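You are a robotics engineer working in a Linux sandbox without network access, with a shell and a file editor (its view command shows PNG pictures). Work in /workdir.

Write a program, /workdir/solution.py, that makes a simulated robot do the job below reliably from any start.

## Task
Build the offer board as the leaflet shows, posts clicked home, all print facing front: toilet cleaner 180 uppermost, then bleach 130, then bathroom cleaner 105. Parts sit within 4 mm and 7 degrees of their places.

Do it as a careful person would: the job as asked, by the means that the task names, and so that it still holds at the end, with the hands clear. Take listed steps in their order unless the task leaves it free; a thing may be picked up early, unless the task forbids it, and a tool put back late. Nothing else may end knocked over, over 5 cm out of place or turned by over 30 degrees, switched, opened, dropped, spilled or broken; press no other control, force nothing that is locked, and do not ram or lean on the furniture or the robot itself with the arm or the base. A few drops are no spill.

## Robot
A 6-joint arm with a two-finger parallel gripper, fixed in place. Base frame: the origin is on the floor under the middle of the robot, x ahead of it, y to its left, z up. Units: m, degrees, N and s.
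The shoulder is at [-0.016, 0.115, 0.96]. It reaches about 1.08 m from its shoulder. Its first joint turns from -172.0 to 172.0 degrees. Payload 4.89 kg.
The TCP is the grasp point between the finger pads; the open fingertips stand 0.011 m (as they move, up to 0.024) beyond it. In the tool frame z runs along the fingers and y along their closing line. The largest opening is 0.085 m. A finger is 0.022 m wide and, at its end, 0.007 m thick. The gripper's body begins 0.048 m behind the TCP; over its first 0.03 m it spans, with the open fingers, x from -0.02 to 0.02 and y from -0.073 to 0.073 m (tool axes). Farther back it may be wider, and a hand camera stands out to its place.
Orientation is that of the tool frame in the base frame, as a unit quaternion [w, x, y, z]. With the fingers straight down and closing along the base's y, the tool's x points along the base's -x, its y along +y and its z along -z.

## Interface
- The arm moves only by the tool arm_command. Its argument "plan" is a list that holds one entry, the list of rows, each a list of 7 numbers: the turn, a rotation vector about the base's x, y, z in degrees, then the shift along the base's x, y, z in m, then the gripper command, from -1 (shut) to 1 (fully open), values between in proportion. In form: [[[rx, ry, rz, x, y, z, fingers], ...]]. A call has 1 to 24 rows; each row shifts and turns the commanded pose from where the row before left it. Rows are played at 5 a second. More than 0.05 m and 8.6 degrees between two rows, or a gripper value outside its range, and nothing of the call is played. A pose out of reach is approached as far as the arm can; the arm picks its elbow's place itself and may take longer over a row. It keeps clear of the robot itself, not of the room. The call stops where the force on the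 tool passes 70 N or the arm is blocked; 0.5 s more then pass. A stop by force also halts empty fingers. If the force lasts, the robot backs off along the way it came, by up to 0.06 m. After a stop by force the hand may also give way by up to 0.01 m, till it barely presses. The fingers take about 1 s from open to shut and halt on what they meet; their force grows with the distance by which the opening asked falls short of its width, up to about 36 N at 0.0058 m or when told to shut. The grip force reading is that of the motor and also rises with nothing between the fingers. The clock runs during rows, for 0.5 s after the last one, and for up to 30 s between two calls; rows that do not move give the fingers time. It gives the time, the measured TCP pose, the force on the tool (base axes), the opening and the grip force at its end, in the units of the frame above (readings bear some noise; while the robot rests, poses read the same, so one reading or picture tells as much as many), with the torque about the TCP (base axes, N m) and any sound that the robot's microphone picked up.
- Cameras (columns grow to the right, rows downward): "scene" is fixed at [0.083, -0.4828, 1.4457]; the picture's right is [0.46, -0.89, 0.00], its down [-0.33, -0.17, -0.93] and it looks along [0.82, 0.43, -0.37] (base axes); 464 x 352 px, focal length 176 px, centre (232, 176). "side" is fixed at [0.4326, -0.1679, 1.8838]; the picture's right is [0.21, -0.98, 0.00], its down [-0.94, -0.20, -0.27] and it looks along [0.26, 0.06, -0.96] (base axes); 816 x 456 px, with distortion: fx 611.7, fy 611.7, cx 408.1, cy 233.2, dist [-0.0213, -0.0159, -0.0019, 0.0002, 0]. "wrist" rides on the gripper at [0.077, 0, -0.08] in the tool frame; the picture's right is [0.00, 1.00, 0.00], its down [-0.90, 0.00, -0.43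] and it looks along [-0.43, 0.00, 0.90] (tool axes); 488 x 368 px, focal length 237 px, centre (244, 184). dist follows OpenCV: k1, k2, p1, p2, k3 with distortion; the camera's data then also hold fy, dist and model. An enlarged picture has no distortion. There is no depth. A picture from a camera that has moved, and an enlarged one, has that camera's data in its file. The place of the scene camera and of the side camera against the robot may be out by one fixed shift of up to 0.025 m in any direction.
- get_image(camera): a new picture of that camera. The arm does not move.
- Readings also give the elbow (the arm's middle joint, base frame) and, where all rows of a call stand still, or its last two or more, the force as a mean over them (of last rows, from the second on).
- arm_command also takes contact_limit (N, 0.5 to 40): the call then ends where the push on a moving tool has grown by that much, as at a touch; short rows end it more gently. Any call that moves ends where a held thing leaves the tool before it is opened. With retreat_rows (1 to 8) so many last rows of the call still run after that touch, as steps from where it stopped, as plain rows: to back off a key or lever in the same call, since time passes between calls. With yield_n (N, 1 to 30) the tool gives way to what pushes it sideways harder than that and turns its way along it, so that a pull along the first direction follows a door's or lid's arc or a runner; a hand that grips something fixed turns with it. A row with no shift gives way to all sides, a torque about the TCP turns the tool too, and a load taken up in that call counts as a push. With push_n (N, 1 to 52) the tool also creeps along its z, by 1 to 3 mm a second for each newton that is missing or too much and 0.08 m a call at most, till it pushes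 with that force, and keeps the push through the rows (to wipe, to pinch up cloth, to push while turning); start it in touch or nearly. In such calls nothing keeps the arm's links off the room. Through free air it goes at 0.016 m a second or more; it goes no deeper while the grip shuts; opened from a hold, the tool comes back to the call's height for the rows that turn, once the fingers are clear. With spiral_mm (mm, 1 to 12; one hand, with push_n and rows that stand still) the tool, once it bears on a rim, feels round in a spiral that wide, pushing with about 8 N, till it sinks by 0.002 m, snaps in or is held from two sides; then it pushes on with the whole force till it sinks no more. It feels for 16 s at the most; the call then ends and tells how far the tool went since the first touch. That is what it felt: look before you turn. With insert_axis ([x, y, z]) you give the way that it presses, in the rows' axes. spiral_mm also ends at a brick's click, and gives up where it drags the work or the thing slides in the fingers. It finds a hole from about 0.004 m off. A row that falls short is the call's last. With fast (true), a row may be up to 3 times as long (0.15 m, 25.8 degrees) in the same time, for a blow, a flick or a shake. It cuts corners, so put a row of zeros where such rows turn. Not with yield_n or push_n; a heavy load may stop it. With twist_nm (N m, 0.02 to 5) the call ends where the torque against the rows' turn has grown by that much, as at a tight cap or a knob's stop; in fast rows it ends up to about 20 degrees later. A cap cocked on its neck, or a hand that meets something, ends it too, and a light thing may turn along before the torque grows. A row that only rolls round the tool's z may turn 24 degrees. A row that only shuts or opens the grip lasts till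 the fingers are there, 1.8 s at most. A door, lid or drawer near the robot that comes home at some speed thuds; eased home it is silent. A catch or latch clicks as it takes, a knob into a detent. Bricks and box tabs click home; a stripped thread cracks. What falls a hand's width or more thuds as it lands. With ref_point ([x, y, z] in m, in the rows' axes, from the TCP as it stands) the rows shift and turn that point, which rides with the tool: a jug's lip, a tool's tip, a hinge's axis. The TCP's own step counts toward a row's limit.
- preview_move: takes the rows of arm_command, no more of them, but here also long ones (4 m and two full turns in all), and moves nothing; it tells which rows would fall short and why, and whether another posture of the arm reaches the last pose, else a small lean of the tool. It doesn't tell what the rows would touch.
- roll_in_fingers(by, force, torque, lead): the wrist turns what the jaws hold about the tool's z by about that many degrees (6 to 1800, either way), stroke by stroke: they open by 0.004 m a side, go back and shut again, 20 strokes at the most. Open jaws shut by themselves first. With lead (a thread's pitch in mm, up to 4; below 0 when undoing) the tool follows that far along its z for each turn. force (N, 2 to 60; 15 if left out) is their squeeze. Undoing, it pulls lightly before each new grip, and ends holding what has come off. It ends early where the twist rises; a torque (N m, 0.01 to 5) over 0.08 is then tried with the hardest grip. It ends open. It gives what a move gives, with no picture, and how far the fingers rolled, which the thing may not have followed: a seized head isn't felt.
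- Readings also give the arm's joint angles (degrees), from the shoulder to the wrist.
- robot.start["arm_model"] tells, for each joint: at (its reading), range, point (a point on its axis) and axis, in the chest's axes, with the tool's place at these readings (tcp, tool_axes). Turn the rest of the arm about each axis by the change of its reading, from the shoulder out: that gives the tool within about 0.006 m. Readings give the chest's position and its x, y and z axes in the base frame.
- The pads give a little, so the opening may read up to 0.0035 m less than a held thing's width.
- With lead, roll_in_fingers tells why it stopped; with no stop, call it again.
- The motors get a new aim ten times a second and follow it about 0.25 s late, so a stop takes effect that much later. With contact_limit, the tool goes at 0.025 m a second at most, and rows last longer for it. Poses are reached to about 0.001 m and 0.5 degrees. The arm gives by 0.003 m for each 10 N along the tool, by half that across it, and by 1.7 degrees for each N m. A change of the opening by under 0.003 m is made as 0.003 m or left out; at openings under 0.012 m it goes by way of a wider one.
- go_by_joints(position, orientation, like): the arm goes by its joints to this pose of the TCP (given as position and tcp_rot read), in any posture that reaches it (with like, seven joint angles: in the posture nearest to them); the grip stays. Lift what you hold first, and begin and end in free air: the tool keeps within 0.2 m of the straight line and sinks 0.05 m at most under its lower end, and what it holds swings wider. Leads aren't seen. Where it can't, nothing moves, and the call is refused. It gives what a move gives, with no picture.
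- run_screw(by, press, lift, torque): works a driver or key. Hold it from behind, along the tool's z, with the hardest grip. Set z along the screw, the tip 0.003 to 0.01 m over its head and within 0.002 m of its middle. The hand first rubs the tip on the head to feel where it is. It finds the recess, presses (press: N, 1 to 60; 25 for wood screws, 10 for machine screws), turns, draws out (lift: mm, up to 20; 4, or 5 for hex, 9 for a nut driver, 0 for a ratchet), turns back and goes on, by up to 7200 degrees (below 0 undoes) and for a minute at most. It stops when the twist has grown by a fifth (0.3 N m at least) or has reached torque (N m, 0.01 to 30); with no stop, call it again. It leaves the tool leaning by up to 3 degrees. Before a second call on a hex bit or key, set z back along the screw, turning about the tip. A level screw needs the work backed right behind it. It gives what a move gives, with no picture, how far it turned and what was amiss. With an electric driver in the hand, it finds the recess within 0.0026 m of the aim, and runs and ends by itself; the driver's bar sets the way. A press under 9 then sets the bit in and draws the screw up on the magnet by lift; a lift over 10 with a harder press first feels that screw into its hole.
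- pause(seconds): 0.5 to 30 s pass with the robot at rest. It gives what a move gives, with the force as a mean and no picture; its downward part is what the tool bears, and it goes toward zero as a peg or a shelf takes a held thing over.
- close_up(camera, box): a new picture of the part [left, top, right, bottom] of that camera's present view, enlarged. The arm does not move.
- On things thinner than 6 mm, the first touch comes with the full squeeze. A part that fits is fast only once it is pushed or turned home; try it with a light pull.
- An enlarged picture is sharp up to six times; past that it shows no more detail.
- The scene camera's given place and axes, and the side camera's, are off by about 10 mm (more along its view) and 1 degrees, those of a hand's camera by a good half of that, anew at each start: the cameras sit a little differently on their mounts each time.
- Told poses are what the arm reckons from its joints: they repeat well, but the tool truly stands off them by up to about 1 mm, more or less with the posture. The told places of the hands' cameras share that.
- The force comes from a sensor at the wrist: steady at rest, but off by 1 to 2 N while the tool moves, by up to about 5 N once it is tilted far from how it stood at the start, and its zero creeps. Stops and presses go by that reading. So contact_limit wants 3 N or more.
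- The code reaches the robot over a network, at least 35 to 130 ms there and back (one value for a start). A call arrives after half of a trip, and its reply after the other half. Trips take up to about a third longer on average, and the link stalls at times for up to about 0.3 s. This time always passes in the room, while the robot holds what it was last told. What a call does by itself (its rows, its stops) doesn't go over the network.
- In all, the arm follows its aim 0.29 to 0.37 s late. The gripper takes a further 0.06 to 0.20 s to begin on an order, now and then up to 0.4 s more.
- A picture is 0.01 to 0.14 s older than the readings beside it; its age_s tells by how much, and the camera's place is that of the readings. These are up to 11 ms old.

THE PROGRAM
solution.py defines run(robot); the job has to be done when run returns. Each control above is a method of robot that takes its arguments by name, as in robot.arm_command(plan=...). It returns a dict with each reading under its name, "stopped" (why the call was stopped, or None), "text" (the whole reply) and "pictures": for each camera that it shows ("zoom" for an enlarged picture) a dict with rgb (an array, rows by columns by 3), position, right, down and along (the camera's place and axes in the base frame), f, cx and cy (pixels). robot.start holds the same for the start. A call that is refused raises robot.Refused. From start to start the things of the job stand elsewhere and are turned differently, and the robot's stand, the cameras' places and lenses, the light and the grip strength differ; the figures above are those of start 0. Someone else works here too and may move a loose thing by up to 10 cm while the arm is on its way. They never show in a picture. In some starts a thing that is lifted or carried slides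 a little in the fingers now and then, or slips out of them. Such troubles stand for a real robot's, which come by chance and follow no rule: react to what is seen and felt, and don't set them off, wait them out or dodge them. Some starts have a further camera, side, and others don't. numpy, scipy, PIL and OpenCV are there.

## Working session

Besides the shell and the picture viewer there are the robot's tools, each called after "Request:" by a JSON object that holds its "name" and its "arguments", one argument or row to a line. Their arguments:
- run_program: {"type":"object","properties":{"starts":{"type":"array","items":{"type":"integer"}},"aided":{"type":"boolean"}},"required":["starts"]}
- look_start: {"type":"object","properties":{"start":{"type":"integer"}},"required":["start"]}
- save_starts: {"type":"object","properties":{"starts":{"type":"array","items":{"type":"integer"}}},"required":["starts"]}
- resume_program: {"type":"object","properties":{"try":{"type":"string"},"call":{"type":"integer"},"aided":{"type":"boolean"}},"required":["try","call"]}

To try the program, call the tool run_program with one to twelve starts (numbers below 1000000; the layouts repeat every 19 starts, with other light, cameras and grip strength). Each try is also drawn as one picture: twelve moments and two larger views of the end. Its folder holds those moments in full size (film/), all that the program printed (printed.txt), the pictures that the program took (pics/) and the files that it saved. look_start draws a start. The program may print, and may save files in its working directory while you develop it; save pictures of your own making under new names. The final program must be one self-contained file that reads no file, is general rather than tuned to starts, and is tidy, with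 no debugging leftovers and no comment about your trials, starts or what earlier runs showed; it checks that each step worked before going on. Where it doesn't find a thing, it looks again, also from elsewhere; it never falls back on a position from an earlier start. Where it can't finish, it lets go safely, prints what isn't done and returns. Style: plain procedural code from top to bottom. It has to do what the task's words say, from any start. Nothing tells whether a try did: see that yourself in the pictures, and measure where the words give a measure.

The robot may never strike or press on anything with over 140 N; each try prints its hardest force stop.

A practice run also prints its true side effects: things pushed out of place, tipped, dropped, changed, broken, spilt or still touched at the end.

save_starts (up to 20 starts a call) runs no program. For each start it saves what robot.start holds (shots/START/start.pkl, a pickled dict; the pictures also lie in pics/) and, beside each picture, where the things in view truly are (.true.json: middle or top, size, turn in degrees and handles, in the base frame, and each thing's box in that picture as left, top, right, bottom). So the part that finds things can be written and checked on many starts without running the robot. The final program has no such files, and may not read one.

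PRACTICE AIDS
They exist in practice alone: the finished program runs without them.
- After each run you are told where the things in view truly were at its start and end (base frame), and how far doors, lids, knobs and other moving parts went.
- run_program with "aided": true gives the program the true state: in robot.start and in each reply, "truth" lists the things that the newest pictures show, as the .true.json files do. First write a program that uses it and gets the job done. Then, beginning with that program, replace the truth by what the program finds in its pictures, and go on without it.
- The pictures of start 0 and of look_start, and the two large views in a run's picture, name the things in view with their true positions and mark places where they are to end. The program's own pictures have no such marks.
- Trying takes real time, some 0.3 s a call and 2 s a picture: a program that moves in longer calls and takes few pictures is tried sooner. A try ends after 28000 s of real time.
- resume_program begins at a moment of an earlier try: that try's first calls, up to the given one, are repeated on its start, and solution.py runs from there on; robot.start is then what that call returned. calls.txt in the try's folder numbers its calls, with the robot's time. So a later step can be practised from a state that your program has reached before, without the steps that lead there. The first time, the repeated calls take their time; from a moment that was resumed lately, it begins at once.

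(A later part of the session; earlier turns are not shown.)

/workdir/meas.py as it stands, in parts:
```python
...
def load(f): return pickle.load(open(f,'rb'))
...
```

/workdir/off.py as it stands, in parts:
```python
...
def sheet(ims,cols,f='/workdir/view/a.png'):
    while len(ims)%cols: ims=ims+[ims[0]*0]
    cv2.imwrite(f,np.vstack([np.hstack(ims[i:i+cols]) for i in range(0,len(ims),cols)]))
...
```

View /workdir/view/a.png

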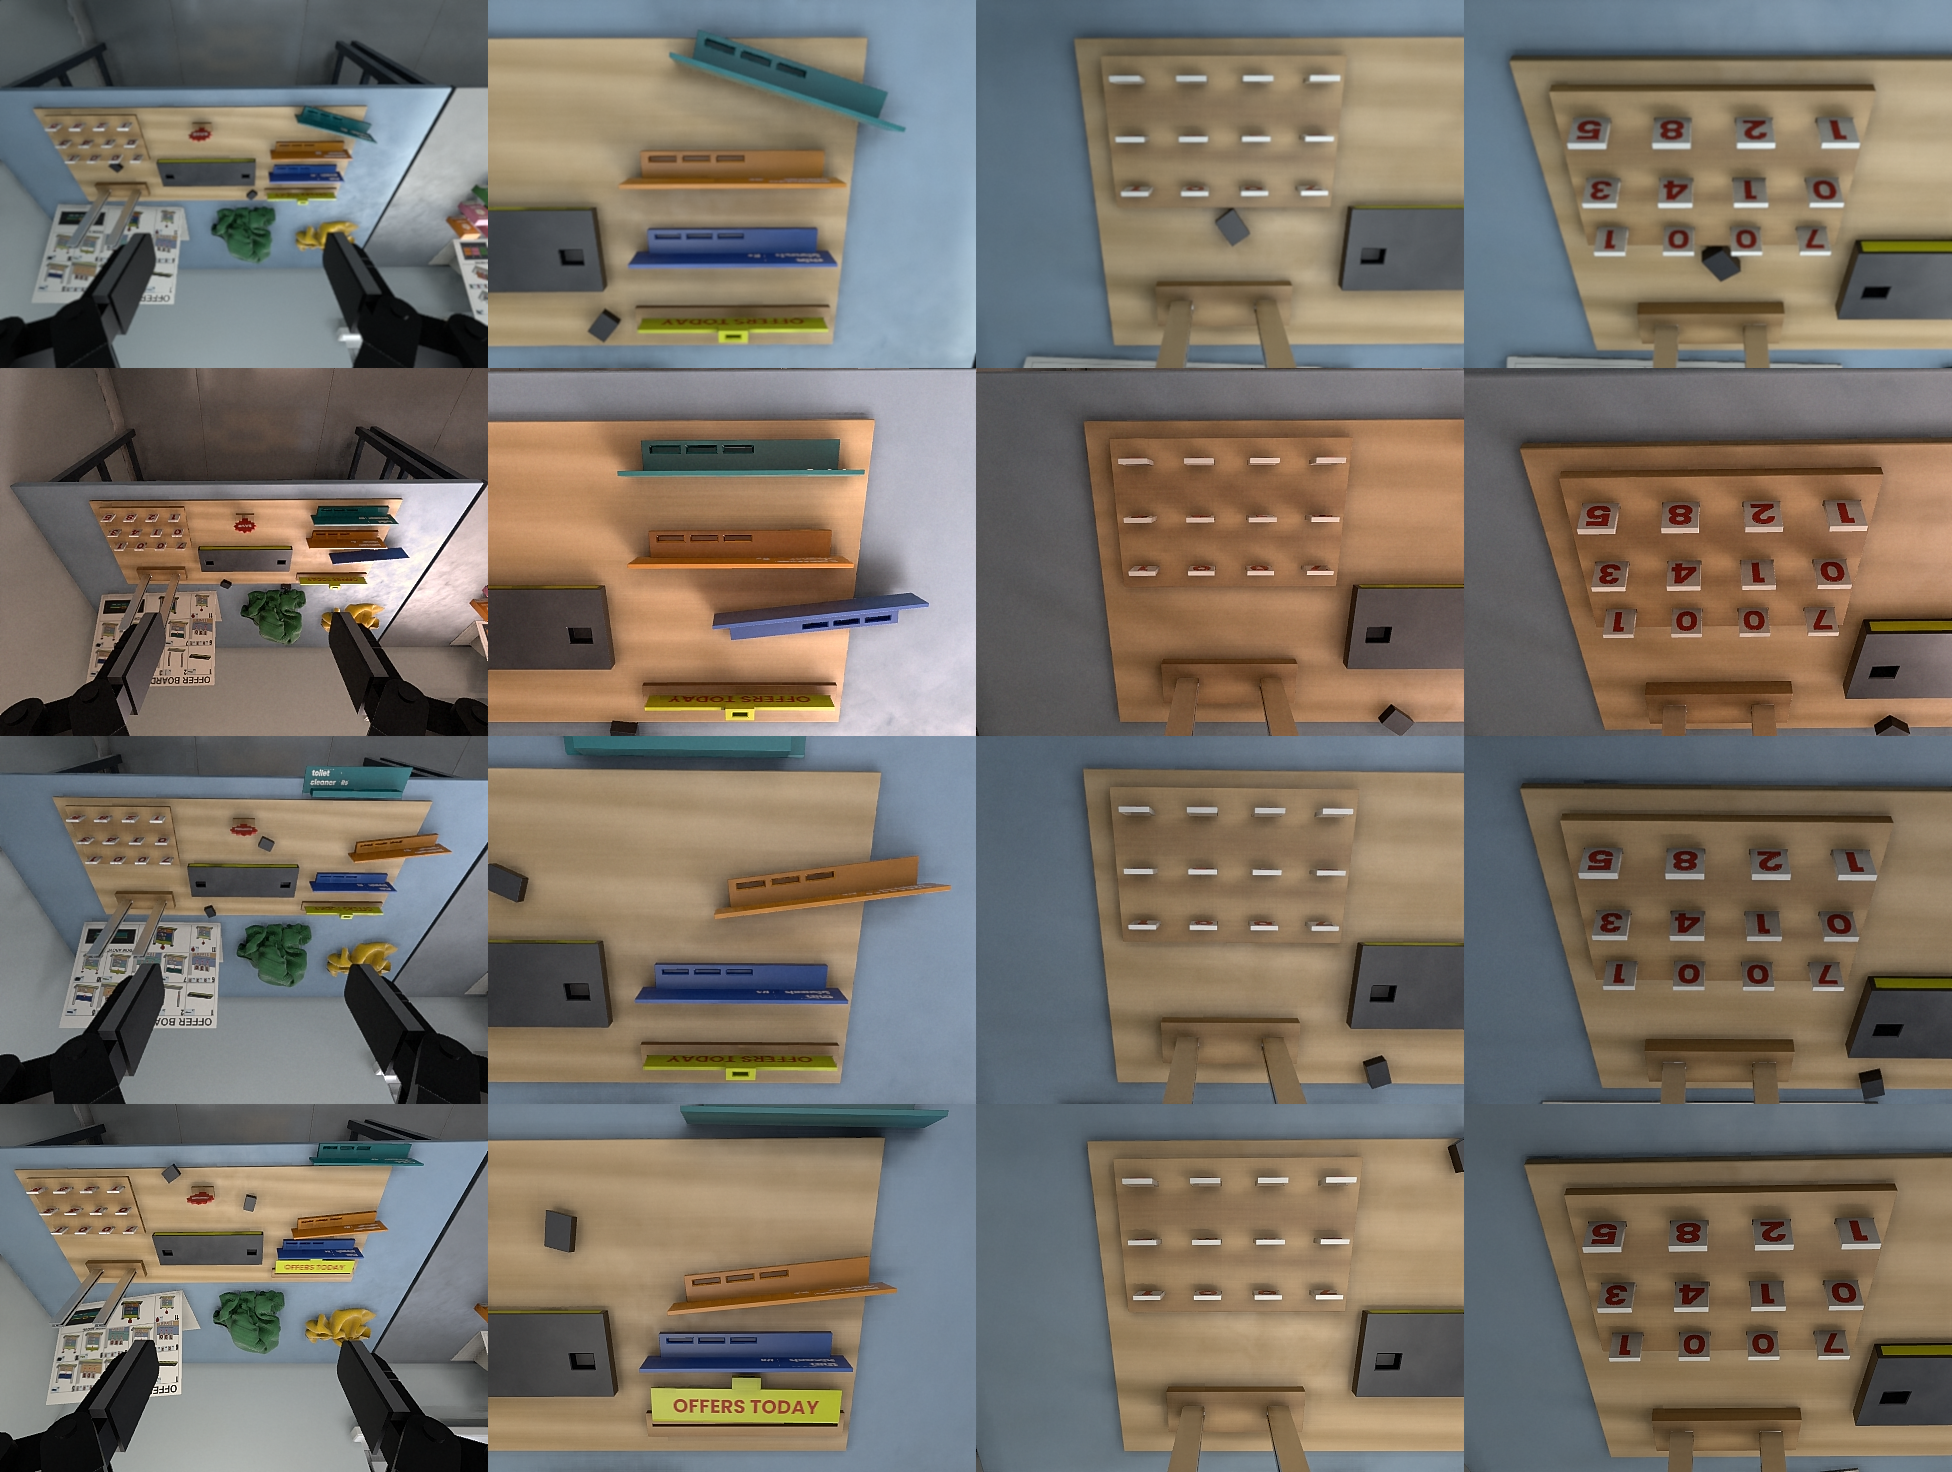

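```bash
cd /workdir; ls; wc -l src/*; cat src/10_head.py src/20_shapes.py
```

```text
cal0.npy
lib0.py
meas.py
mont.py
off.py
orth.py
pics
runs
shots
solution.py
src
start0
view
  114 src/10_head.py
   82 src/20_shapes.py
  143 src/30_arm.py
   51 src/35_route.py
  147 src/40_fit.py
  537 total
"""Builds the offer board of the leaflet: posts, three priced panels, header, caps and star.

Every part is found and measured with the wrist camera, by fitting its known shape to the
pictures. Poses are 4 x 4 matrices. A part's own axes are those it has in the finished board
(x to the back, y to the left, z up), with the origin in the middle of its lower edge.
"""
from types import SimpleNamespace

import cv2
import numpy as np
from scipy.ndimage import gaussian_filter1d, map_coordinates
from scipy.optimize import least_squares
from scipy.spatial.transform import Rotation

job = SimpleNamespace()


class Setback(Exception):
    """A step did not work; the text says why."""


# ---------------------------------------------------------------- poses and boxes

def shift(x=0.0, y=0.0, z=0.0):
    pose = np.eye(4)
    pose[:3, 3] = x, y, z
    return pose


def turn(x=0.0, y=0.0, z=0.0):
    """The pose of a rotation vector in degrees."""
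    pose = np.eye(4)
    pose[:3, :3] = Rotation.from_rotvec([x, y, z], degrees=True).as_matrix()
    return pose


def inverse(pose):
    return np.linalg.inv(pose)


def apply(pose, points):
    return np.asarray(points) @ pose[:3, :3].T + pose[:3, 3]


def turn_between(a, b):
    """The rotation vector (degrees, base axes) that takes pose a to pose b."""
    return Rotation.from_matrix(b[:3, :3] @ a[:3, :3].T).as_rotvec(degrees=True)


def distance(a, b):
    return float(np.linalg.norm(a[:3, 3] - b[:3, 3]))


def angle(a, b):
    return float(np.linalg.norm(turn_between(a, b)))


def nudged(pose, step):
    """The pose moved in its own axes by three shifts (m) and three turns (rad)."""
    return pose @ shift(*step[:3]) @ turn(*np.degrees(step[3:]))


def box(x0, x1, y0, y1, z0, z1):
    """A set of one box. Each box is a 3 x 5 array: its axes, its middle, its half sizes."""
    low, high = np.array([x0, y0, z0]), np.array([x1, y1, z1])
    return np.c_[np.eye(3), (low + high) / 2, np.abs(high - low) / 2][None]


def joined(*sets):
    return np.concatenate([np.zeros((0, 3, 5)), *sets])


def placed(pose, boxes):
    boxes = boxes.copy()
    boxes[:, :, :4] = pose[:3, :3] @ boxes[:, :, :4]
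    boxes[:, :, 3] += pose[:3, 3]
    return boxes


def corners(boxes):
    signs = np.array([[x, y, z] for x in (-1, 1) for y in (-1, 1) for z in (-1, 1)])
    return np.einsum("nij,nkj->nki", boxes[:, :, :3], signs * boxes[:, None, :, 4]) + boxes[:, None, :, 3]


def gap(first, second, limit=0.03):
    """The least distance between two sets of boxes, up to the limit; below 0 they overlap."""
    reach = [np.einsum("nij,nj->ni", np.abs(s[:, :, :3]), s[:, :, 4]) for s in (first, second)]
    apart = np.abs(first[:, None, :, 3] - second[None, :, :, 3]) - reach[0][:, None] - reach[1][None]
    i, j = np.nonzero(apart.max(2) < limit)
    if not len(i):
        return limit
    a, b = first[i], second[j]
    axes_a, axes_b = a[:, :, :3].transpose(0, 2, 1), b[:, :, :3].transpose(0, 2, 1)
    crossed = np.cross(axes_a[:, :, None], axes_b[:, None]).reshape(-1, 9, 3)
    crossed /= np.maximum(np.linalg.norm(crossed, axis=2, keepdims=True), 1e-6)
    axes = np.concatenate([axes_a, axes_b, crossed], 1)
    free = np.abs(axes @ (a[:, :, 3:4] - b[:, :, 3:4]))
    for s in (a, b):
        free -= np.abs(axes @ s[:, :, :3]) @ s[:, :, 4:]
    free[np.linalg.norm(axes, axis=2) < 0.5] = -1.0
    return min(limit, float(free.max(1).min()))


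def hidden(eye, points, boxes):
    """Which of the points some box hides from the eye."""
    start = np.einsum("nij,ni->nj", boxes[:, :, :3], eye - boxes[:, :, 3])[:, None]
    way = (points - eye) @ boxes[:, :, :3]
    way[np.abs(way) < 1e-9] = 1e-9
    half = np.maximum(boxes[:, None, :, 4] - 0.0002, 0)
    a, b = (-half - start) / way, (half - start) / way
    enter, leave = np.minimum(a, b).max(2), np.maximum(a, b).min(2)
    return ((enter < leave) & (enter < 1) & (leave > 0)).any(0)


# ---------------------------------------------------------------- the kit

def outline(points):
    points = np.array(points, float)
    return np.stack([points, np.roll(points, -1, 0)], 1)


def level_outline(half_x, half_y, z, x=0.0, y=0.0):
    return outline([(x + i * half_x, y + j * half_y, z) for i, j in ((-1, -1), (1, -1), (1, 1), (-1, 1))])


def box_edges(boxes):
    pairs = [(i, i | bit) for i in range(8) for bit in (1, 2, 4) if not i & bit]
    return corners(boxes)[:, pairs].reshape(-1, 2, 3)


def shape(boxes, *edges):
    """Solid boxes, which hide and collide, and the edges that show in pictures."""
    points = corners(boxes).reshape(-1, 3)
    return SimpleNamespace(boxes=boxes, edges=np.concatenate(edges), middle=(points.min(0) + points.max(0)) / 2)


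POST_Y = (0.111, -0.111)
POST_LENGTH = 0.2145
SOCKET_DEPTH = 0.018
PANEL_HEIGHT = 0.05
SLOT_X, SLOT_Y = -0.0212, (-0.002, -0.036, -0.070)
LEDGE_TOP, SLOT_FLOOR = 0.010, 0.002
HEADER_TOP, STAR_DEPTH = 0.053, 0.012
CAP_DEPTH = 0.012


def base_shape():
    """The base, with its origin on top, midway between the sockets."""
    slab = box(-0.05, 0.04, -0.14, 0.14, -0.02, 0)
    return shape(slab, box_edges(slab), *[level_outline(0.0093, 0.0133, 0, y=y) for y in POST_Y])


def post_shape():
    bar = box(-0.008, 0.008, -0.012, 0.012, 0, POST_LENGTH)
    grooves = box_edges(box(-0.0023, 0.0023, -0.012, 0.012, 0.02, POST_LENGTH - 0.005))
    return shape(bar, [e for e in box_edges(bar) if e[:, 2].min() < 0.1],
                 [e for e in grooves if e[0, 2] != e[1, 2]], level_outline(0.0028, 0.0011, POST_LENGTH),
                 *[level_outline(0.00165, 0.012, POST_LENGTH, x=x) for x in (-0.00635, 0.00635)])


def panel_shape():
    boxes = joined(box(-0.002, 0.002, -0.1075, 0.1075, 0, PANEL_HEIGHT),
                   box(-0.028, -0.002, -0.092, 0.092, 0, LEDGE_TOP))
    return shape(boxes, box_edges(boxes), *[level_outline(0.0035, 0.0147, LEDGE_TOP, SLOT_X, y) for y in SLOT_Y])


def header_shape():
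    boxes = joined(box(-0.002, 0.002, -0.1075, 0.1075, 0, 0.04), box(-0.007, 0.007, -0.016, 0.016, 0.039, HEADER_TOP))
    return shape(boxes, box_edges(boxes), level_outline(0.0035, 0.0095, HEADER_TOP))


def tile_shape():
    plate = box(-0.002, 0.002, -0.013, 0.013, 0, 0.04)
    return shape(plate, box_edges(plate))


def cap_shape():
    block = box(-0.012, 0.012, -0.016, 0.016, 0, 0.016)
    return shape(block, box_edges(block), level_outline(0.0095, 0.0135, 0))


def star_shape():
    square = box(-0.002, 0.002, -0.0208, 0.0208, -0.0208, 0.0208)
    boxes = joined(*[placed(shift(z=0.044) @ turn(x=a), square) for a in (15, 45, 75)],
                   box(-0.002, 0.002, -0.008, 0.008, 0, 0.03))
    rim = [((0.024 if k % 2 else 0.03) * np.sin(k * np.pi / 12),
            0.044 + (0.024 if k % 2 else 0.03) * np.cos(k * np.pi / 12)) for k in range(-10, 11)]
    rim += [(0.008, 0.0205), (0.008, 0.0), (-0.008, 0.0), (-0.008, 0.0205)]
    return shape(boxes, *[outline([(x, y, z) for y, z in rim]) for x in (-0.002, 0.002)],
                 [[(-0.002, y, z), (0.002, y, z)] for y, z in rim])


SHAPES = {"base": base_shape(), "post": post_shape(), "panel": panel_shape(), "header": header_shape(),
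          "tile": tile_shape(), "cap": cap_shape(), "star": star_shape()}
```

```bash
cd /workdir; cat src/30_arm.py src/35_route.py src/40_fit.py; cat off.py; cat /tmp/collect.py
```

```text
# ---------------------------------------------------------------- the arm and the hand

SHOULDER = np.array([0.06, 0.0, 0.96])
UPPER_ARM, FOREARM, WRIST_SIDE, WRIST_LINK, WRIST_TO_TCP = 0.425, 0.392, 0.134, 0.1, 0.242
JOINT_LOW = np.radians([-100, -45, 10, -20, 25, -170])
JOINT_HIGH = np.radians([100, 100, 155, 225, 155, 170])
FULL_OPENING = 0.085
UP = np.array([0.0, 0.0, 1.0])
DOWNWARD = turn(y=180)


def joints_for(tool):
    """The joint angles (rad, elbow up) that give this tool pose, or None if it is out of reach."""
    wrist = tool[:3, 3] - WRIST_TO_TCP * tool[:3, 2] - SHOULDER
    radius = np.hypot(wrist[0], wrist[1])
    if radius < 0.2:
        return None
    pan = np.arctan2(wrist[1], wrist[0]) - np.arcsin(WRIST_SIDE / radius)
    ahead, left = np.array([np.cos(pan), np.sin(pan), 0]), np.array([-np.sin(pan), np.cos(pan), 0])
    forward, sideways, upward = tool[:3, 2] @ ahead, tool[:3, 2] @ left, tool[2, 2]
    slope = np.arctan2(-forward, -upward)
    link = np.cos(slope) * ahead - np.sin(slope) * UP
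    out, high = (wrist - WRIST_LINK * link) @ ahead, (wrist - WRIST_LINK * link)[2]
    bend = (out ** 2 + high ** 2 - UPPER_ARM ** 2 - FOREARM ** 2) / (2 * UPPER_ARM * FOREARM)
    if abs(bend) > 1:
        return None
    elbow = np.arccos(bend)
    lift = np.arctan2(out, high) - np.arctan2(FOREARM * np.sin(elbow), UPPER_ARM + FOREARM * bend)
    roll = np.arctan2(tool[:3, 1] @ link, -tool[:3, 0] @ link)
    joints = np.array([pan, lift, elbow, lift + elbow - slope, np.arccos(sideways), roll])
    return joints if np.all(joints > JOINT_LOW) and np.all(joints < JOINT_HIGH) else None


def arm_frames(joints):
    """Frames at the elbow, at the forearm's end and at the wrist's middle, and the tool's pose."""
    pan, lift, elbow, wrist, swing, roll = np.degrees(joints)
    at_elbow = shift(*SHOULDER) @ turn(z=pan) @ turn(y=lift) @ shift(z=UPPER_ARM) @ turn(y=elbow)
    at_end = at_elbow @ shift(z=FOREARM) @ turn(y=-wrist)
    at_wrist = at_end @ shift(WRIST_LINK, WRIST_SIDE) @ turn(x=90 - swing)
    return at_elbow, at_end, at_wrist, at_wrist @ shift(z=-WRIST_TO_TCP) @ DOWNWARD @ turn(z=roll)


def fingertip(opening):
    """How far the fingertips stand beyond the TCP."""
    return np.sqrt(0.057 ** 2 - (opening / 2 - 0.0057) ** 2) - 0.033


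def hand_boxes(opening):
    """Fingers, linkage, body and camera of the hand in the tool frame; the two pads come first."""
    half, tip = opening / 2, fingertip(opening)
    links = [(0.011, 0.007, 0.038, 0.0), (0.008, 0.0132, 0.04, 0.007), (0.017, 0.017, 0.056, 0.036),
             (0.012, 0.032, 0.056, 0.040)]
    fingers = [box(-x, x, side * half, side * (half + y), tip - back, tip - front)
               for x, y, back, front in links for side in (-1, 1)]
    wide = 0.052 + half * 0.52
    return joined(*fingers, box(-0.02, 0.02, -wide, wide, -0.06, tip - 0.056),
                  box(-0.02, 0.02, -0.069, 0.069, -0.108, -0.052),
                  box(-0.04, 0.04, -0.021, 0.021, -0.2, -0.088), box(-0.021, 0.021, -0.04, 0.04, -0.2, -0.088),
                  box(-0.032, 0.032, -0.032, 0.032, -0.2, -0.088), box(-0.048, 0, -0.01, 0.01, -0.19, -0.17),
                  box(0.062, 0.103, -0.019, 0.019, -0.128, -0.081), box(0.03, 0.07, -0.01, 0.01, -0.142, -0.11))


FOREARM_BOX = box(-0.04, 0.04, -0.033, 0.047, 0.0, FOREARM)
WRIST_BOXES = box(-0.042, 0.042, -0.055, 0.18, -0.042, 0.042), box(-0.11, 0.042, -0.042, 0.042, -0.06, 0.06)


def robot_boxes(tool, hand):
    """The boxes of the hand and of the outer arm at a tool pose, or None if it is out of reach."""
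    joints = joints_for(tool)
    if joints is None:
        return None
    at_elbow, at_end, at_wrist, _ = arm_frames(joints)
    return joined(placed(tool, hand), placed(at_elbow, FOREARM_BOX), placed(at_end, WRIST_BOXES[0]),
                  placed(at_wrist, WRIST_BOXES[1]))


def clearance(tools, hand, obstacles):
    """The least gap between the robot and the obstacles over these tool poses; -1 if out of reach."""
    sets = [robot_boxes(tool, hand) for tool in tools]
    return -1.0 if any(s is None for s in sets) else gap(joined(*sets), obstacles)


# ---------------------------------------------------------------- moving

def note(reply):
    """Keeps the readings of a reply."""
    w, x, y, z = reply["tcp_rot"]
    job.tool = shift(*reply["position"])
    job.tool[:3, :3] = Rotation.from_quat([x, y, z, w]).as_matrix()
    job.force = np.array(reply.get("mean force", reply["force"]))
    job.opening = reply["grip_width"]
    job.reply = reply


def play(tools, rest=0, **options):
    """Moves the commanded pose through these tool poses, a row each. False if it was stopped."""
    fingers = float(np.clip(2 * job.asked_opening / FULL_OPENING - 1, -1, 1))
    tools = [job.aim, *tools]
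    tools += [tools[-1]] * rest
    for first in range(0, len(tools) - 1, 24):
        batch = tools[first:first + 25]
        rows = [[*turn_between(a, b).tolist(), *(b[:3, 3] - a[:3, 3]).tolist(), fingers]
                for a, b in zip(batch, batch[1:])]
        reply = job.robot.arm_command(plan=[rows], **options)
        note(reply)
        if reply["stopped"] or "out of reach" in reply["text"]:
            job.aim = job.tool
            return False
        job.aim = batch[-1]
    return True


def line(a, b, step=0.02):
    """Tool poses on the straight way from a (left out) to b."""
    count = int(np.ceil(max(distance(a, b) / step, angle(a, b) / min(7.0, step * 500), 1) - 1e-6))
    rotation, poses = turn_between(a, b), []
    for share in np.arange(1, count + 1) / count:
        pose = turn(*rotation * share) @ a
        pose[:3, 3] = a[:3, 3] + share * (b[:3, 3] - a[:3, 3])
        poses.append(pose)
    return poses


def swing(a, b):
    """Tool poses from a (left out) to b with the joints turning evenly, starting and ending gently."""
    start, end = joints_for(a), joints_for(b)
    if start is None or end is None:
        return None
    count = int(max(distance(a, b) / 0.03, angle(a, b) / 5.5)) + 2
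    while True:
        shares = np.linspace(0, 1, count + 1)[1:]
        shares -= 0.6 * np.sin(2 * np.pi * shares) / (2 * np.pi)
        poses = [arm_frames(start + share * (end - start))[3] for share in shares]
        if all(distance(p, q) < 0.048 and angle(p, q) < 8.4 for p, q in zip([a] + poses, poses)):
            return poses
        count += 1 + count // 8


def set_fingers(opening):
    job.asked_opening = opening
    play([], rest=2)


def lifted(tool, height, back):
    """The tool pose raised and drawn back toward the robot, further back if reach demands it."""
    inward = np.r_[SHOULDER[:2] - tool[:2, 3], 0]
    for extra in np.arange(0, 0.2, 0.02):
        pose = shift(*(inward / np.linalg.norm(inward) * (back + extra) + height * UP)) @ tool
        if joints_for(pose) is not None:
            return pose
    return tool


def route(start, goal, hand, obstacles):
    """Tool poses that lead clear of the obstacles: up, across and down. None if there is no way."""
    tight = [min(0.012, clearance([end], hand, obstacles) - 0.001) for end in (start, goal)]
    for wanted in (0.025, 0.008):
        for level in np.arange(0.0, 0.4, 0.03):
            for back in (0.0, 0.1):
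                top = min(start[2, 3], goal[2, 3]) + level
                first, last = [lifted(end, max(top - end[2, 3], 0), back) for end in (start, goal)]
                across = swing(first, last)
                if across is None or clearance(across, hand, obstacles) < wanted:
                    continue
                rise = line(start, first, 0.03) if distance(start, first) > 0.001 else []
                fall = line(last, goal, 0.03) if distance(last, goal) > 0.001 else []
                if all(clearance(leg, hand, obstacles) >= room for leg, room in zip((rise, fall), tight) if leg):
                    return rise + across + fall
    return None


def carried_boxes():
    hand = hand_boxes(job.opening)
    return hand if job.held is None else joined(hand, placed(job.in_hand, job.held.shape.boxes))


def travel(goal):
    """Takes the hand, with what it holds, through free air to the goal."""
    if distance(job.aim, job.tool) > 0.002:
        job.aim = job.tool
    path = route(job.aim, goal, carried_boxes(), obstacles())
    if path is None:
        raise Setback("there is no free way for the arm")
    if not play(path, rest=2):
        raise Setback("the arm was stopped on its way")


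def viewpoint(target, yaw, slope, span, offset=12):
    """The tool pose whose camera sees the target from this far, along this heading and slope."""
    eye = apply(shift(*target) @ turn(z=yaw) @ turn(y=-slope), span * UP)
    axes = turn(z=yaw) @ turn(y=offset - slope) @ DOWNWARD
    return shift(*(eye - apply(axes, job.mount[:3, 3]))) @ axes


# ---------------------------------------------------------------- pictures and fitting shapes to them

def camera_pose(picture):
    pose = shift(*picture["position"])
    pose[:3, :3] = Rotation.from_matrix(np.c_[picture["right"], picture["down"], picture["along"]]).as_matrix()
    return pose


def as_view(picture):
    """A wrist picture with the tool pose and the finger opening at which it was taken."""
    rgb = np.asarray(picture["rgb"])
    return SimpleNamespace(rgb=rgb, image=np.sqrt(rgb.astype(np.float32) * 255), f=picture["f"],
                           centre=np.array([picture["cx"] - 0.5, picture["cy"] - 0.5]),
                           tool=camera_pose(picture) @ inverse(job.told_mount), opening=job.opening)


def project(view, points, mount=None):
    """Pixels and depths of points."""
    local = apply(inverse(view.tool @ (job.mount if mount is None else mount)), points)
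    return view.centre + view.f * local[..., :2] / np.maximum(local[..., 2:], 0.01), local[..., 2]


def eye_of(view):
    return (view.tool @ job.mount)[:3, 3]


def on_level(view, pixels, z):
    """Where the rays of these pixels meet a level plane."""
    flat = (np.asarray(pixels) - view.centre) / view.f
    rays = np.concatenate([flat, np.ones_like(flat[..., :1])], -1) @ (view.tool @ job.mount)[:3, :3].T
    return eye_of(view) + rays * (z - eye_of(view)[2]) / np.minimum(rays[..., 2:], -0.01)


def in_picture(view, pixels, border=0):
    return np.all((pixels >= border) & (pixels <= np.array(view.rgb.shape[1::-1]) - 1 - border), -1)


def snap(points=None, margin=0.01):
    """A wrist picture, enlarged to the part of it that holds the points."""
    height, width = job.lens.rgb.shape[:2]
    size = np.array([width, height], float)
    low, span = np.zeros(2), size
    if points is not None:
        job.lens.tool = job.tool
        pixels, depths = project(job.lens, np.reshape(points, (-1, 3)))
        pad = job.lens.f * margin / np.maximum(depths, 0.05)[:, None]
        first, last = np.clip((pixels - pad).min(0), 0, size), np.clip((pixels + pad).max(0), 0, size)
        span = size * np.clip(((last - first) / size).max(), 1 / 6, 1)
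        low = np.clip((first + last - span) / 2, 0, size - span)
    reply = job.robot.close_up(camera="wrist", box=[*low.tolist(), *(low + span).tolist()])
    return as_view(reply["pictures"]["zoom"])


def edge_points(model, pose, view, blockers):
    """Points (in the part's axes) on the edges that show, their picture normals and their weights."""
    depth = max(project(view, apply(pose, model.middle))[1], 0.08)
    ways = model.edges[:, 1] - model.edges[:, 0]
    counts = np.clip(np.linalg.norm(ways, axis=1) * view.f / depth / 7, 3, 150).astype(int)
    edge = np.repeat(np.arange(len(counts)), counts)
    shares = np.concatenate([(np.arange(n) + 1) / (n + 1) for n in counts])
    points = model.edges[edge, 0] + shares[:, None] * ways[edge]
    world = apply(pose, points)
    pixels, depths = project(view, world)
    along = project(view, apply(pose, points + 1e-3 * ways[edge]))[0] - pixels
    length = np.linalg.norm(along, axis=1)
    keep = np.nonzero(in_picture(view, pixels, 5) & (depths > 0.03) & (length > 0.005))[0]
    solids = joined(placed(pose, model.boxes), blockers, placed(view.tool, hand_boxes(view.opening)[:-2]))
    keep = keep[~hidden(eye_of(view), world[keep], solids)]
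    keep = keep[::1 + len(keep) // 450]
    normals = along[keep, ::-1] * (-1, 1) / length[keep, None]
    per_edge = np.bincount(edge[keep], minlength=len(counts))[edge[keep]]
    return points[keep], normals, per_edge ** -0.5


def colour_steps(view, pixels, normals, reach):
    """The offsets (px) and strengths (0 to 1) of the clearest colour steps along each normal."""
    offsets = np.arange(-reach - 3, reach + 4, dtype=np.float32)
    tangents = normals[:, ::-1] * (1, -1)
    profile = 0
    for side in (-2, -1, 0, 1, 2):
        grid = ((pixels + side * tangents)[:, None] + offsets[:, None] * normals[:, None]).astype(np.float32)
        profile = profile + cv2.remap(view.image, grid, None, cv2.INTER_LINEAR, borderMode=cv2.BORDER_REPLICATE) / 5
    slope = np.linalg.norm(gaussian_filter1d(profile, 0.9, axis=1, order=1), axis=2)
    noise = max(np.percentile(slope, 25), 0.25)
    before, here, after = slope[:, 2:-4], slope[:, 3:-3], slope[:, 4:-2]
    peaks = np.where((here > before) & (here >= after), np.maximum(here - 2.5 * noise, 0), 0)
    places = offsets[3:-3] + 0.5 * (before - after) / np.minimum(before - 2 * here + after, -1e-6)
    best = np.argsort(-peaks, axis=1)[:, :7]
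    peaks = np.take_along_axis(peaks, best, 1)
    return np.take_along_axis(places, best, 1), peaks / (peaks + 2.5 * noise + 0.5)


def fit_shape(model, pose, views, doubt, blockers=joined(), pivot=None):
    """Moves a shape till its edges lie on the colour steps of the views.

    doubt holds the expected errors of the pose: three shifts (mm) and three turns (degrees) about
    the pivot frame, by default level at the part's middle. The result has the pose, the share of
    the shown edges that found a step (support) and the matches for each view.
    """
    pivot = shift(*apply(pose, model.middle)) if pivot is None else pivot
    sigma = np.r_[np.array(doubt[:3]) / 1000, np.radians(doubt[3:])]
    held_at = inverse(pivot) @ pose
    random, state = np.random.default_rng(0), np.zeros(6)
    result = SimpleNamespace(pose=pose, support=0.0, matches=[], shown=0.0)
    for breadth, tries in ((1.0, 400), (0.3, 60), (0.05, 1)):
        pose = nudged(pivot, state * sigma) @ held_at
        rows, sampled = [], []
        for view in views:
            points, normals, weights = edge_points(model, pose, view, blockers)
            if len(points) < 3:
                continue
            pixels, depths = project(view, apply(pose, points))
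            moved = [apply(nudged(pivot, (state + 0.01 * e) * sigma) @ held_at, points) for e in np.eye(6)]
            slopes = ((project(view, np.array(moved))[0] - pixels) * normals).sum(2).T / 0.01
            spread = np.linalg.norm(slopes, axis=1) * breadth
            reach = int(np.clip(2.5 * np.percentile(spread, 90) + 4, 6, 60))
            blur = np.maximum(0.8, (0.00015 if len(views) > 1 else 0.00005) * view.f / depths)
            rows.append((slopes, weights, blur, spread, *colour_steps(view, pixels, normals, reach)))
            sampled.append((view, points, pixels, normals))
        if not rows:
            return result
        slopes, weights, blur, spread, places, strengths = map(np.concatenate, zip(*rows))
        steps = random.normal(size=(tries, 6)) * breadth * np.linspace(0, 1.3, tries)[:, None]
        for k, loose in enumerate((0.3, 0.2, 0.12, 0.07, 0.04, 0.02, 0.01, 0, 0, 0)):
            width = blur + loose * spread
            misses = places - (steps @ slopes.T)[:, :, None]
            fits = strengths * np.exp(-0.5 * (misses / width[:, None]) ** 2)
            nearest = fits.argmax(2)[:, :, None]
            fits, misses = np.take_along_axis(fits, nearest, 2)[..., 0], np.take_along_axis(misses, nearest, 2)[..., 0]
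            scores = fits @ weights - 0.5 * ((state + steps) ** 2).sum(1)
            order = np.argsort(-scores)[:max(1, len(steps) * 2 // 3) if k > 1 else None]
            steps, fits, misses = steps[order], fits[order], misses[order]
            pull = (fits * weights / width ** 2)[:, :, None] * slopes
            normal = pull.transpose(0, 2, 1) @ slopes + np.eye(6)
            steps = steps + np.linalg.solve(normal, ((pull * misses[:, :, None]).sum(1) - state - steps)[..., None])[..., 0]
        state = state + steps[0]
    result.pose = nudged(pivot, state * sigma) @ held_at
    result.support, result.shown = float(fits[0] @ weights / weights.sum()), float(weights.sum())
    found = misses[0] + slopes @ steps[0]
    for view, points, pixels, normals in sampled:
        count = len(points)
        good = fits[0, :count] > 0.3
        result.matches.append((view, points[good], (pixels + found[:count, None] * normals)[good], normals[good]))
        found, fits = found[count:], fits[:, count:]
    return result


import glob,pickle,time,sys
exec(''.join(open(f).read() for f in sorted(glob.glob('/workdir/src/[0-8]*.py'))))
np.set_printoptions(suppress=True,linewidth=170,precision=4)
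def told_mount():
    M=shift(0.077,0,-0.08); a=np.radians(25.455)
    M[:3,:3]=np.c_[[0,1,0],[-np.cos(a),0,-np.sin(a)],[-np.sin(a),0,np.cos(a)]]
    return M
job.told_mount=told_mount(); job.mount=job.told_mount.copy()
def oldview(f):
    p=pickle.load(open(f,'rb')); job.opening=p['grip']; return as_view(p)
def overlay(view,items,k=1,blockers=joined()):
    im=cv2.resize(view.rgb[:,:,::-1],None,fx=k,fy=k,interpolation=cv2.INTER_CUBIC)
    for model,T in items:
        pts,_,_=edge_points(model,T,view,blockers)
        for u in project(view,apply(T,pts))[0]: cv2.circle(im,tuple(map(int,((u+.5)*k-.5)*16)),12,(255,0,255),-1,cv2.LINE_AA,4)
    return im
def sheet(ims,cols,f='/workdir/view/a.png'):
    while len(ims)%cols: ims=ims+[ims[0]*0]
    cv2.imwrite(f,np.vstack([np.hstack(ims[i:i+cols]) for i in range(0,len(ims),cols)]))
def fmt(T): return f"{(T[:3,3]*1000).round(2)} {turn_between(np.eye(4),T).round(2)}"
import pickle
def obstacles(): return job.obs
def run(robot):
    job.robot=robot; note(robot.start); job.aim=job.tool; job.asked_opening=FULL_OPENING; job.held=None
    pic=robot.start['pictures']['wrist']
    job.told_mount=inverse(job.tool)@camera_pose(pic); job.mount=job.told_mount.copy(); job.lens=as_view(pic)
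    job.obs=box(0.3,1.2,-0.8,0.8,0,0.98)
    V={}
    travel(shift(0.42,0,1.25)@turn(y=-15)@DOWNWARD); V['over']=snap()
    tr=robot.get_image(camera='side')['truth']
    th=tr if isinstance(tr,list) else tr['things']
    st=[t for t in th if t['name']=='red star']
    if not st:
        tr=robot.get_image(camera='wrist')['truth']; th=tr if isinstance(tr,list) else tr['things']; st=[t for t in th if t['name']=='red star']
    B=shift(st[0]['centre'][0]+0.15,st[0]['centre'][1],0.769)
    for i,(yaw,slope) in enumerate([(0,40),(-85,15),(0,5),(85,15)]):
        T=viewpoint(B[:3,3],yaw,slope,0.37)
        if joints_for(T) is None: print('far',i); T=lifted(T,0,0)
        travel(T); V[f'cal{i}']=snap(corners(placed(B,SHAPES['base'].boxes)),0.015)
    for i,(y,slope) in enumerate([(0.28,10),(0,10),(-0.28,10),(-0.28,40),(0,40),(0.28,40)]):
        c=apply(B,[-0.05,y,-0.02]); T=viewpoint(c,0,slope,0.48,9)
        if joints_for(T) is None: print('far s',i); T=lifted(T,0,0)
        travel(T); V[f's{i}']=snap(c+np.array([[-0.2,0,0],[0.2,0,0]]),0.0)
    for v in V.values(): del v.image
    pickle.dump(dict(V=V,B=B,told=job.told_mount),open('data.pkl','wb'))
    print(fmt(job.told_mount),pic['f'],pic['rgb'].shape,'dist' in pic,list(robot.start['pictures']))
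def fmt(T): return f"{(T[:3,3]*1000).round(2)} {turn_between(np.eye(4),T).round(2)}"
```

View /workdir/start0/pics/000_side.png

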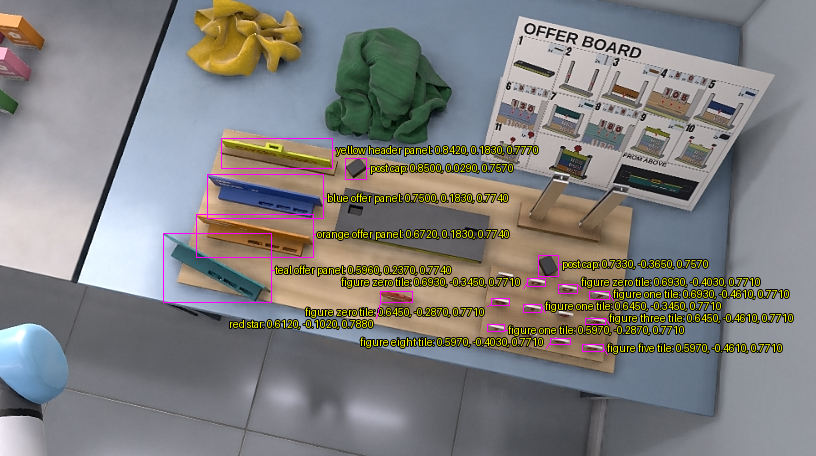

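```bash
cd /workdir; ls runs runs/008_start19 shots/0 shots/0/pics; cat shots/0/pics/*side*.true.json | head -c 2500; cat > /tmp/s.py <<'E'
exec(open('/workdir/off.py').read())
ims=[]
for s in (19,30):
    d=pickle.load(open(f'runs/008_start{s}/data.pkl','rb'))
    for k in ('over','s0','s2','s3','s4','s5'): ims.append(d['V'][k].rgb[:,:,::-1])
sheet(ims,3)
E
python3 /tmp/s.py
```

```text
runs:
002_start1
003_start0
004_start0
005_start0
006_start0
007_start0
008_start19
008_start22
008_start23
008_start26
008_start27
008_start28
008_start30
008_start31
008_start34
008_start35

runs/008_start19:
calls.txt
data.pkl
film
film.png
pics
printed.txt
solution.py

shots/0:
pics
start.pkl

shots/0/pics:
000_scene.json
000_scene.png
000_scene.true.json
000_side.json
000_side.png
000_side.true.json
000_wrist.json
000_wrist.png
000_wrist.true.json
{"time_s": 0.0, "things": [{"name": "orange offer panel", "centre": [0.672, 0.183, 0.774], "size": [0.215, 0.03, 0.05], "yaw": -90.0, "tilt": 0, "foot_top_z": [0.749, 0.799], "box": [196, 214, 313, 257]}, {"name": "figure one tile", "centre": [0.645, -0.345, 0.771], "size": [0.026, 0.005, 0.04], "yaw": -90.0, "tilt": 0, "foot_top_z": [0.751, 0.791], "box": [523, 304, 541, 312]}, {"name": "figure zero tile", "centre": [0.693, -0.403, 0.771], "size": [0.026, 0.005, 0.04], "yaw": -90.0, "tilt": 0, "foot_top_z": [0.751, 0.791], "box": [558, 284, 577, 293]}, {"name": "figure five tile", "centre": [0.597, -0.461, 0.771], "size": [0.026, 0.005, 0.04], "yaw": -90.0, "tilt": 0, "foot_top_z": [0.751, 0.791], "box": [582, 344, 603, 351]}, {"name": "blue offer panel", "centre": [0.75, 0.183, 0.774], "size": [0.215, 0.03, 0.05], "yaw": -90.0, "tilt": 0, "foot_top_z": [0.749, 0.799], "box": [207, 174, 323, 218]}, {"name": "figure one tile", "centre": [0.597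, -0.287, 0.771], "size": [0.026, 0.005, 0.04], "yaw": -90.0, "tilt": 0, "foot_top_z": [0.751, 0.791], "box": [487, 324, 504, 331]}, {"name": "figure three tile", "centre": [0.645, -0.461, 0.771], "size": [0.026, 0.005, 0.04], "yaw": -90.0, "tilt": 0, "foot_top_z": [0.751, 0.791], "box": [585, 318, 605, 324]}, {"name": "figure zero tile", "centre": [0.693, -0.345, 0.771], "size": [0.026, 0.005, 0.04], "yaw": -90.0, "tilt": 0, "foot_top_z": [0.751, 0.791], "box": [527, 278, 545, 286]}, {"name": "teal offer panel", "centre": [0.596, 0.237, 0.774], "size": [0.215, 0.03, 0.05], "yaw": -106.0, "tilt": 0, "foot_top_z": [0.749, 0.799], "box": [163, 233, 271, 302]}, {"name": "figure one tile", "centre": [0.693, -0.461, 0.771], "size": [0.026, 0.005, 0.04], "yaw": -90.0, "tilt": 0, "foot_top_z": [0.751, 0.791], "box": [589, 291, 609, 299]}, {"name": "figure eight tile", "centre": [0.597, -0.403, 0.771], "size": [0.026, 0.005, 0.04], "yaw": -90.0, "tilt": 0, "foot_top_z": [0.751, 0.791], "box": [550, 338, 570, 344]}, {"name": "figure zero tile", "centre": [0.645, -0.287, 0.771], "size": [0.026, 0.005, 0.04], "yaw": -90.0, "tilt": 0, "foot_top_z": [0.751, 0.791], "box": [491, 298, 509, 305]}, {"name": "yellow header panel", "centre": [0.842, 0.183, 0.777], "size": [0.215, 0.014, 0.053], "yaw": -90.0, "tilt": 0, "foot_top_z": [0.751, 0.804], "box": [221, 138, 332, 168]}, {"name": "post cap", "centre": [0.85, 0.029, 0.757], "size": [0.032, 0.024, 0.016], "yaw": -41.0, "tilt": 0, "foot_top_z": [0.749, 0.765], "box": [345, 158, 366,
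```

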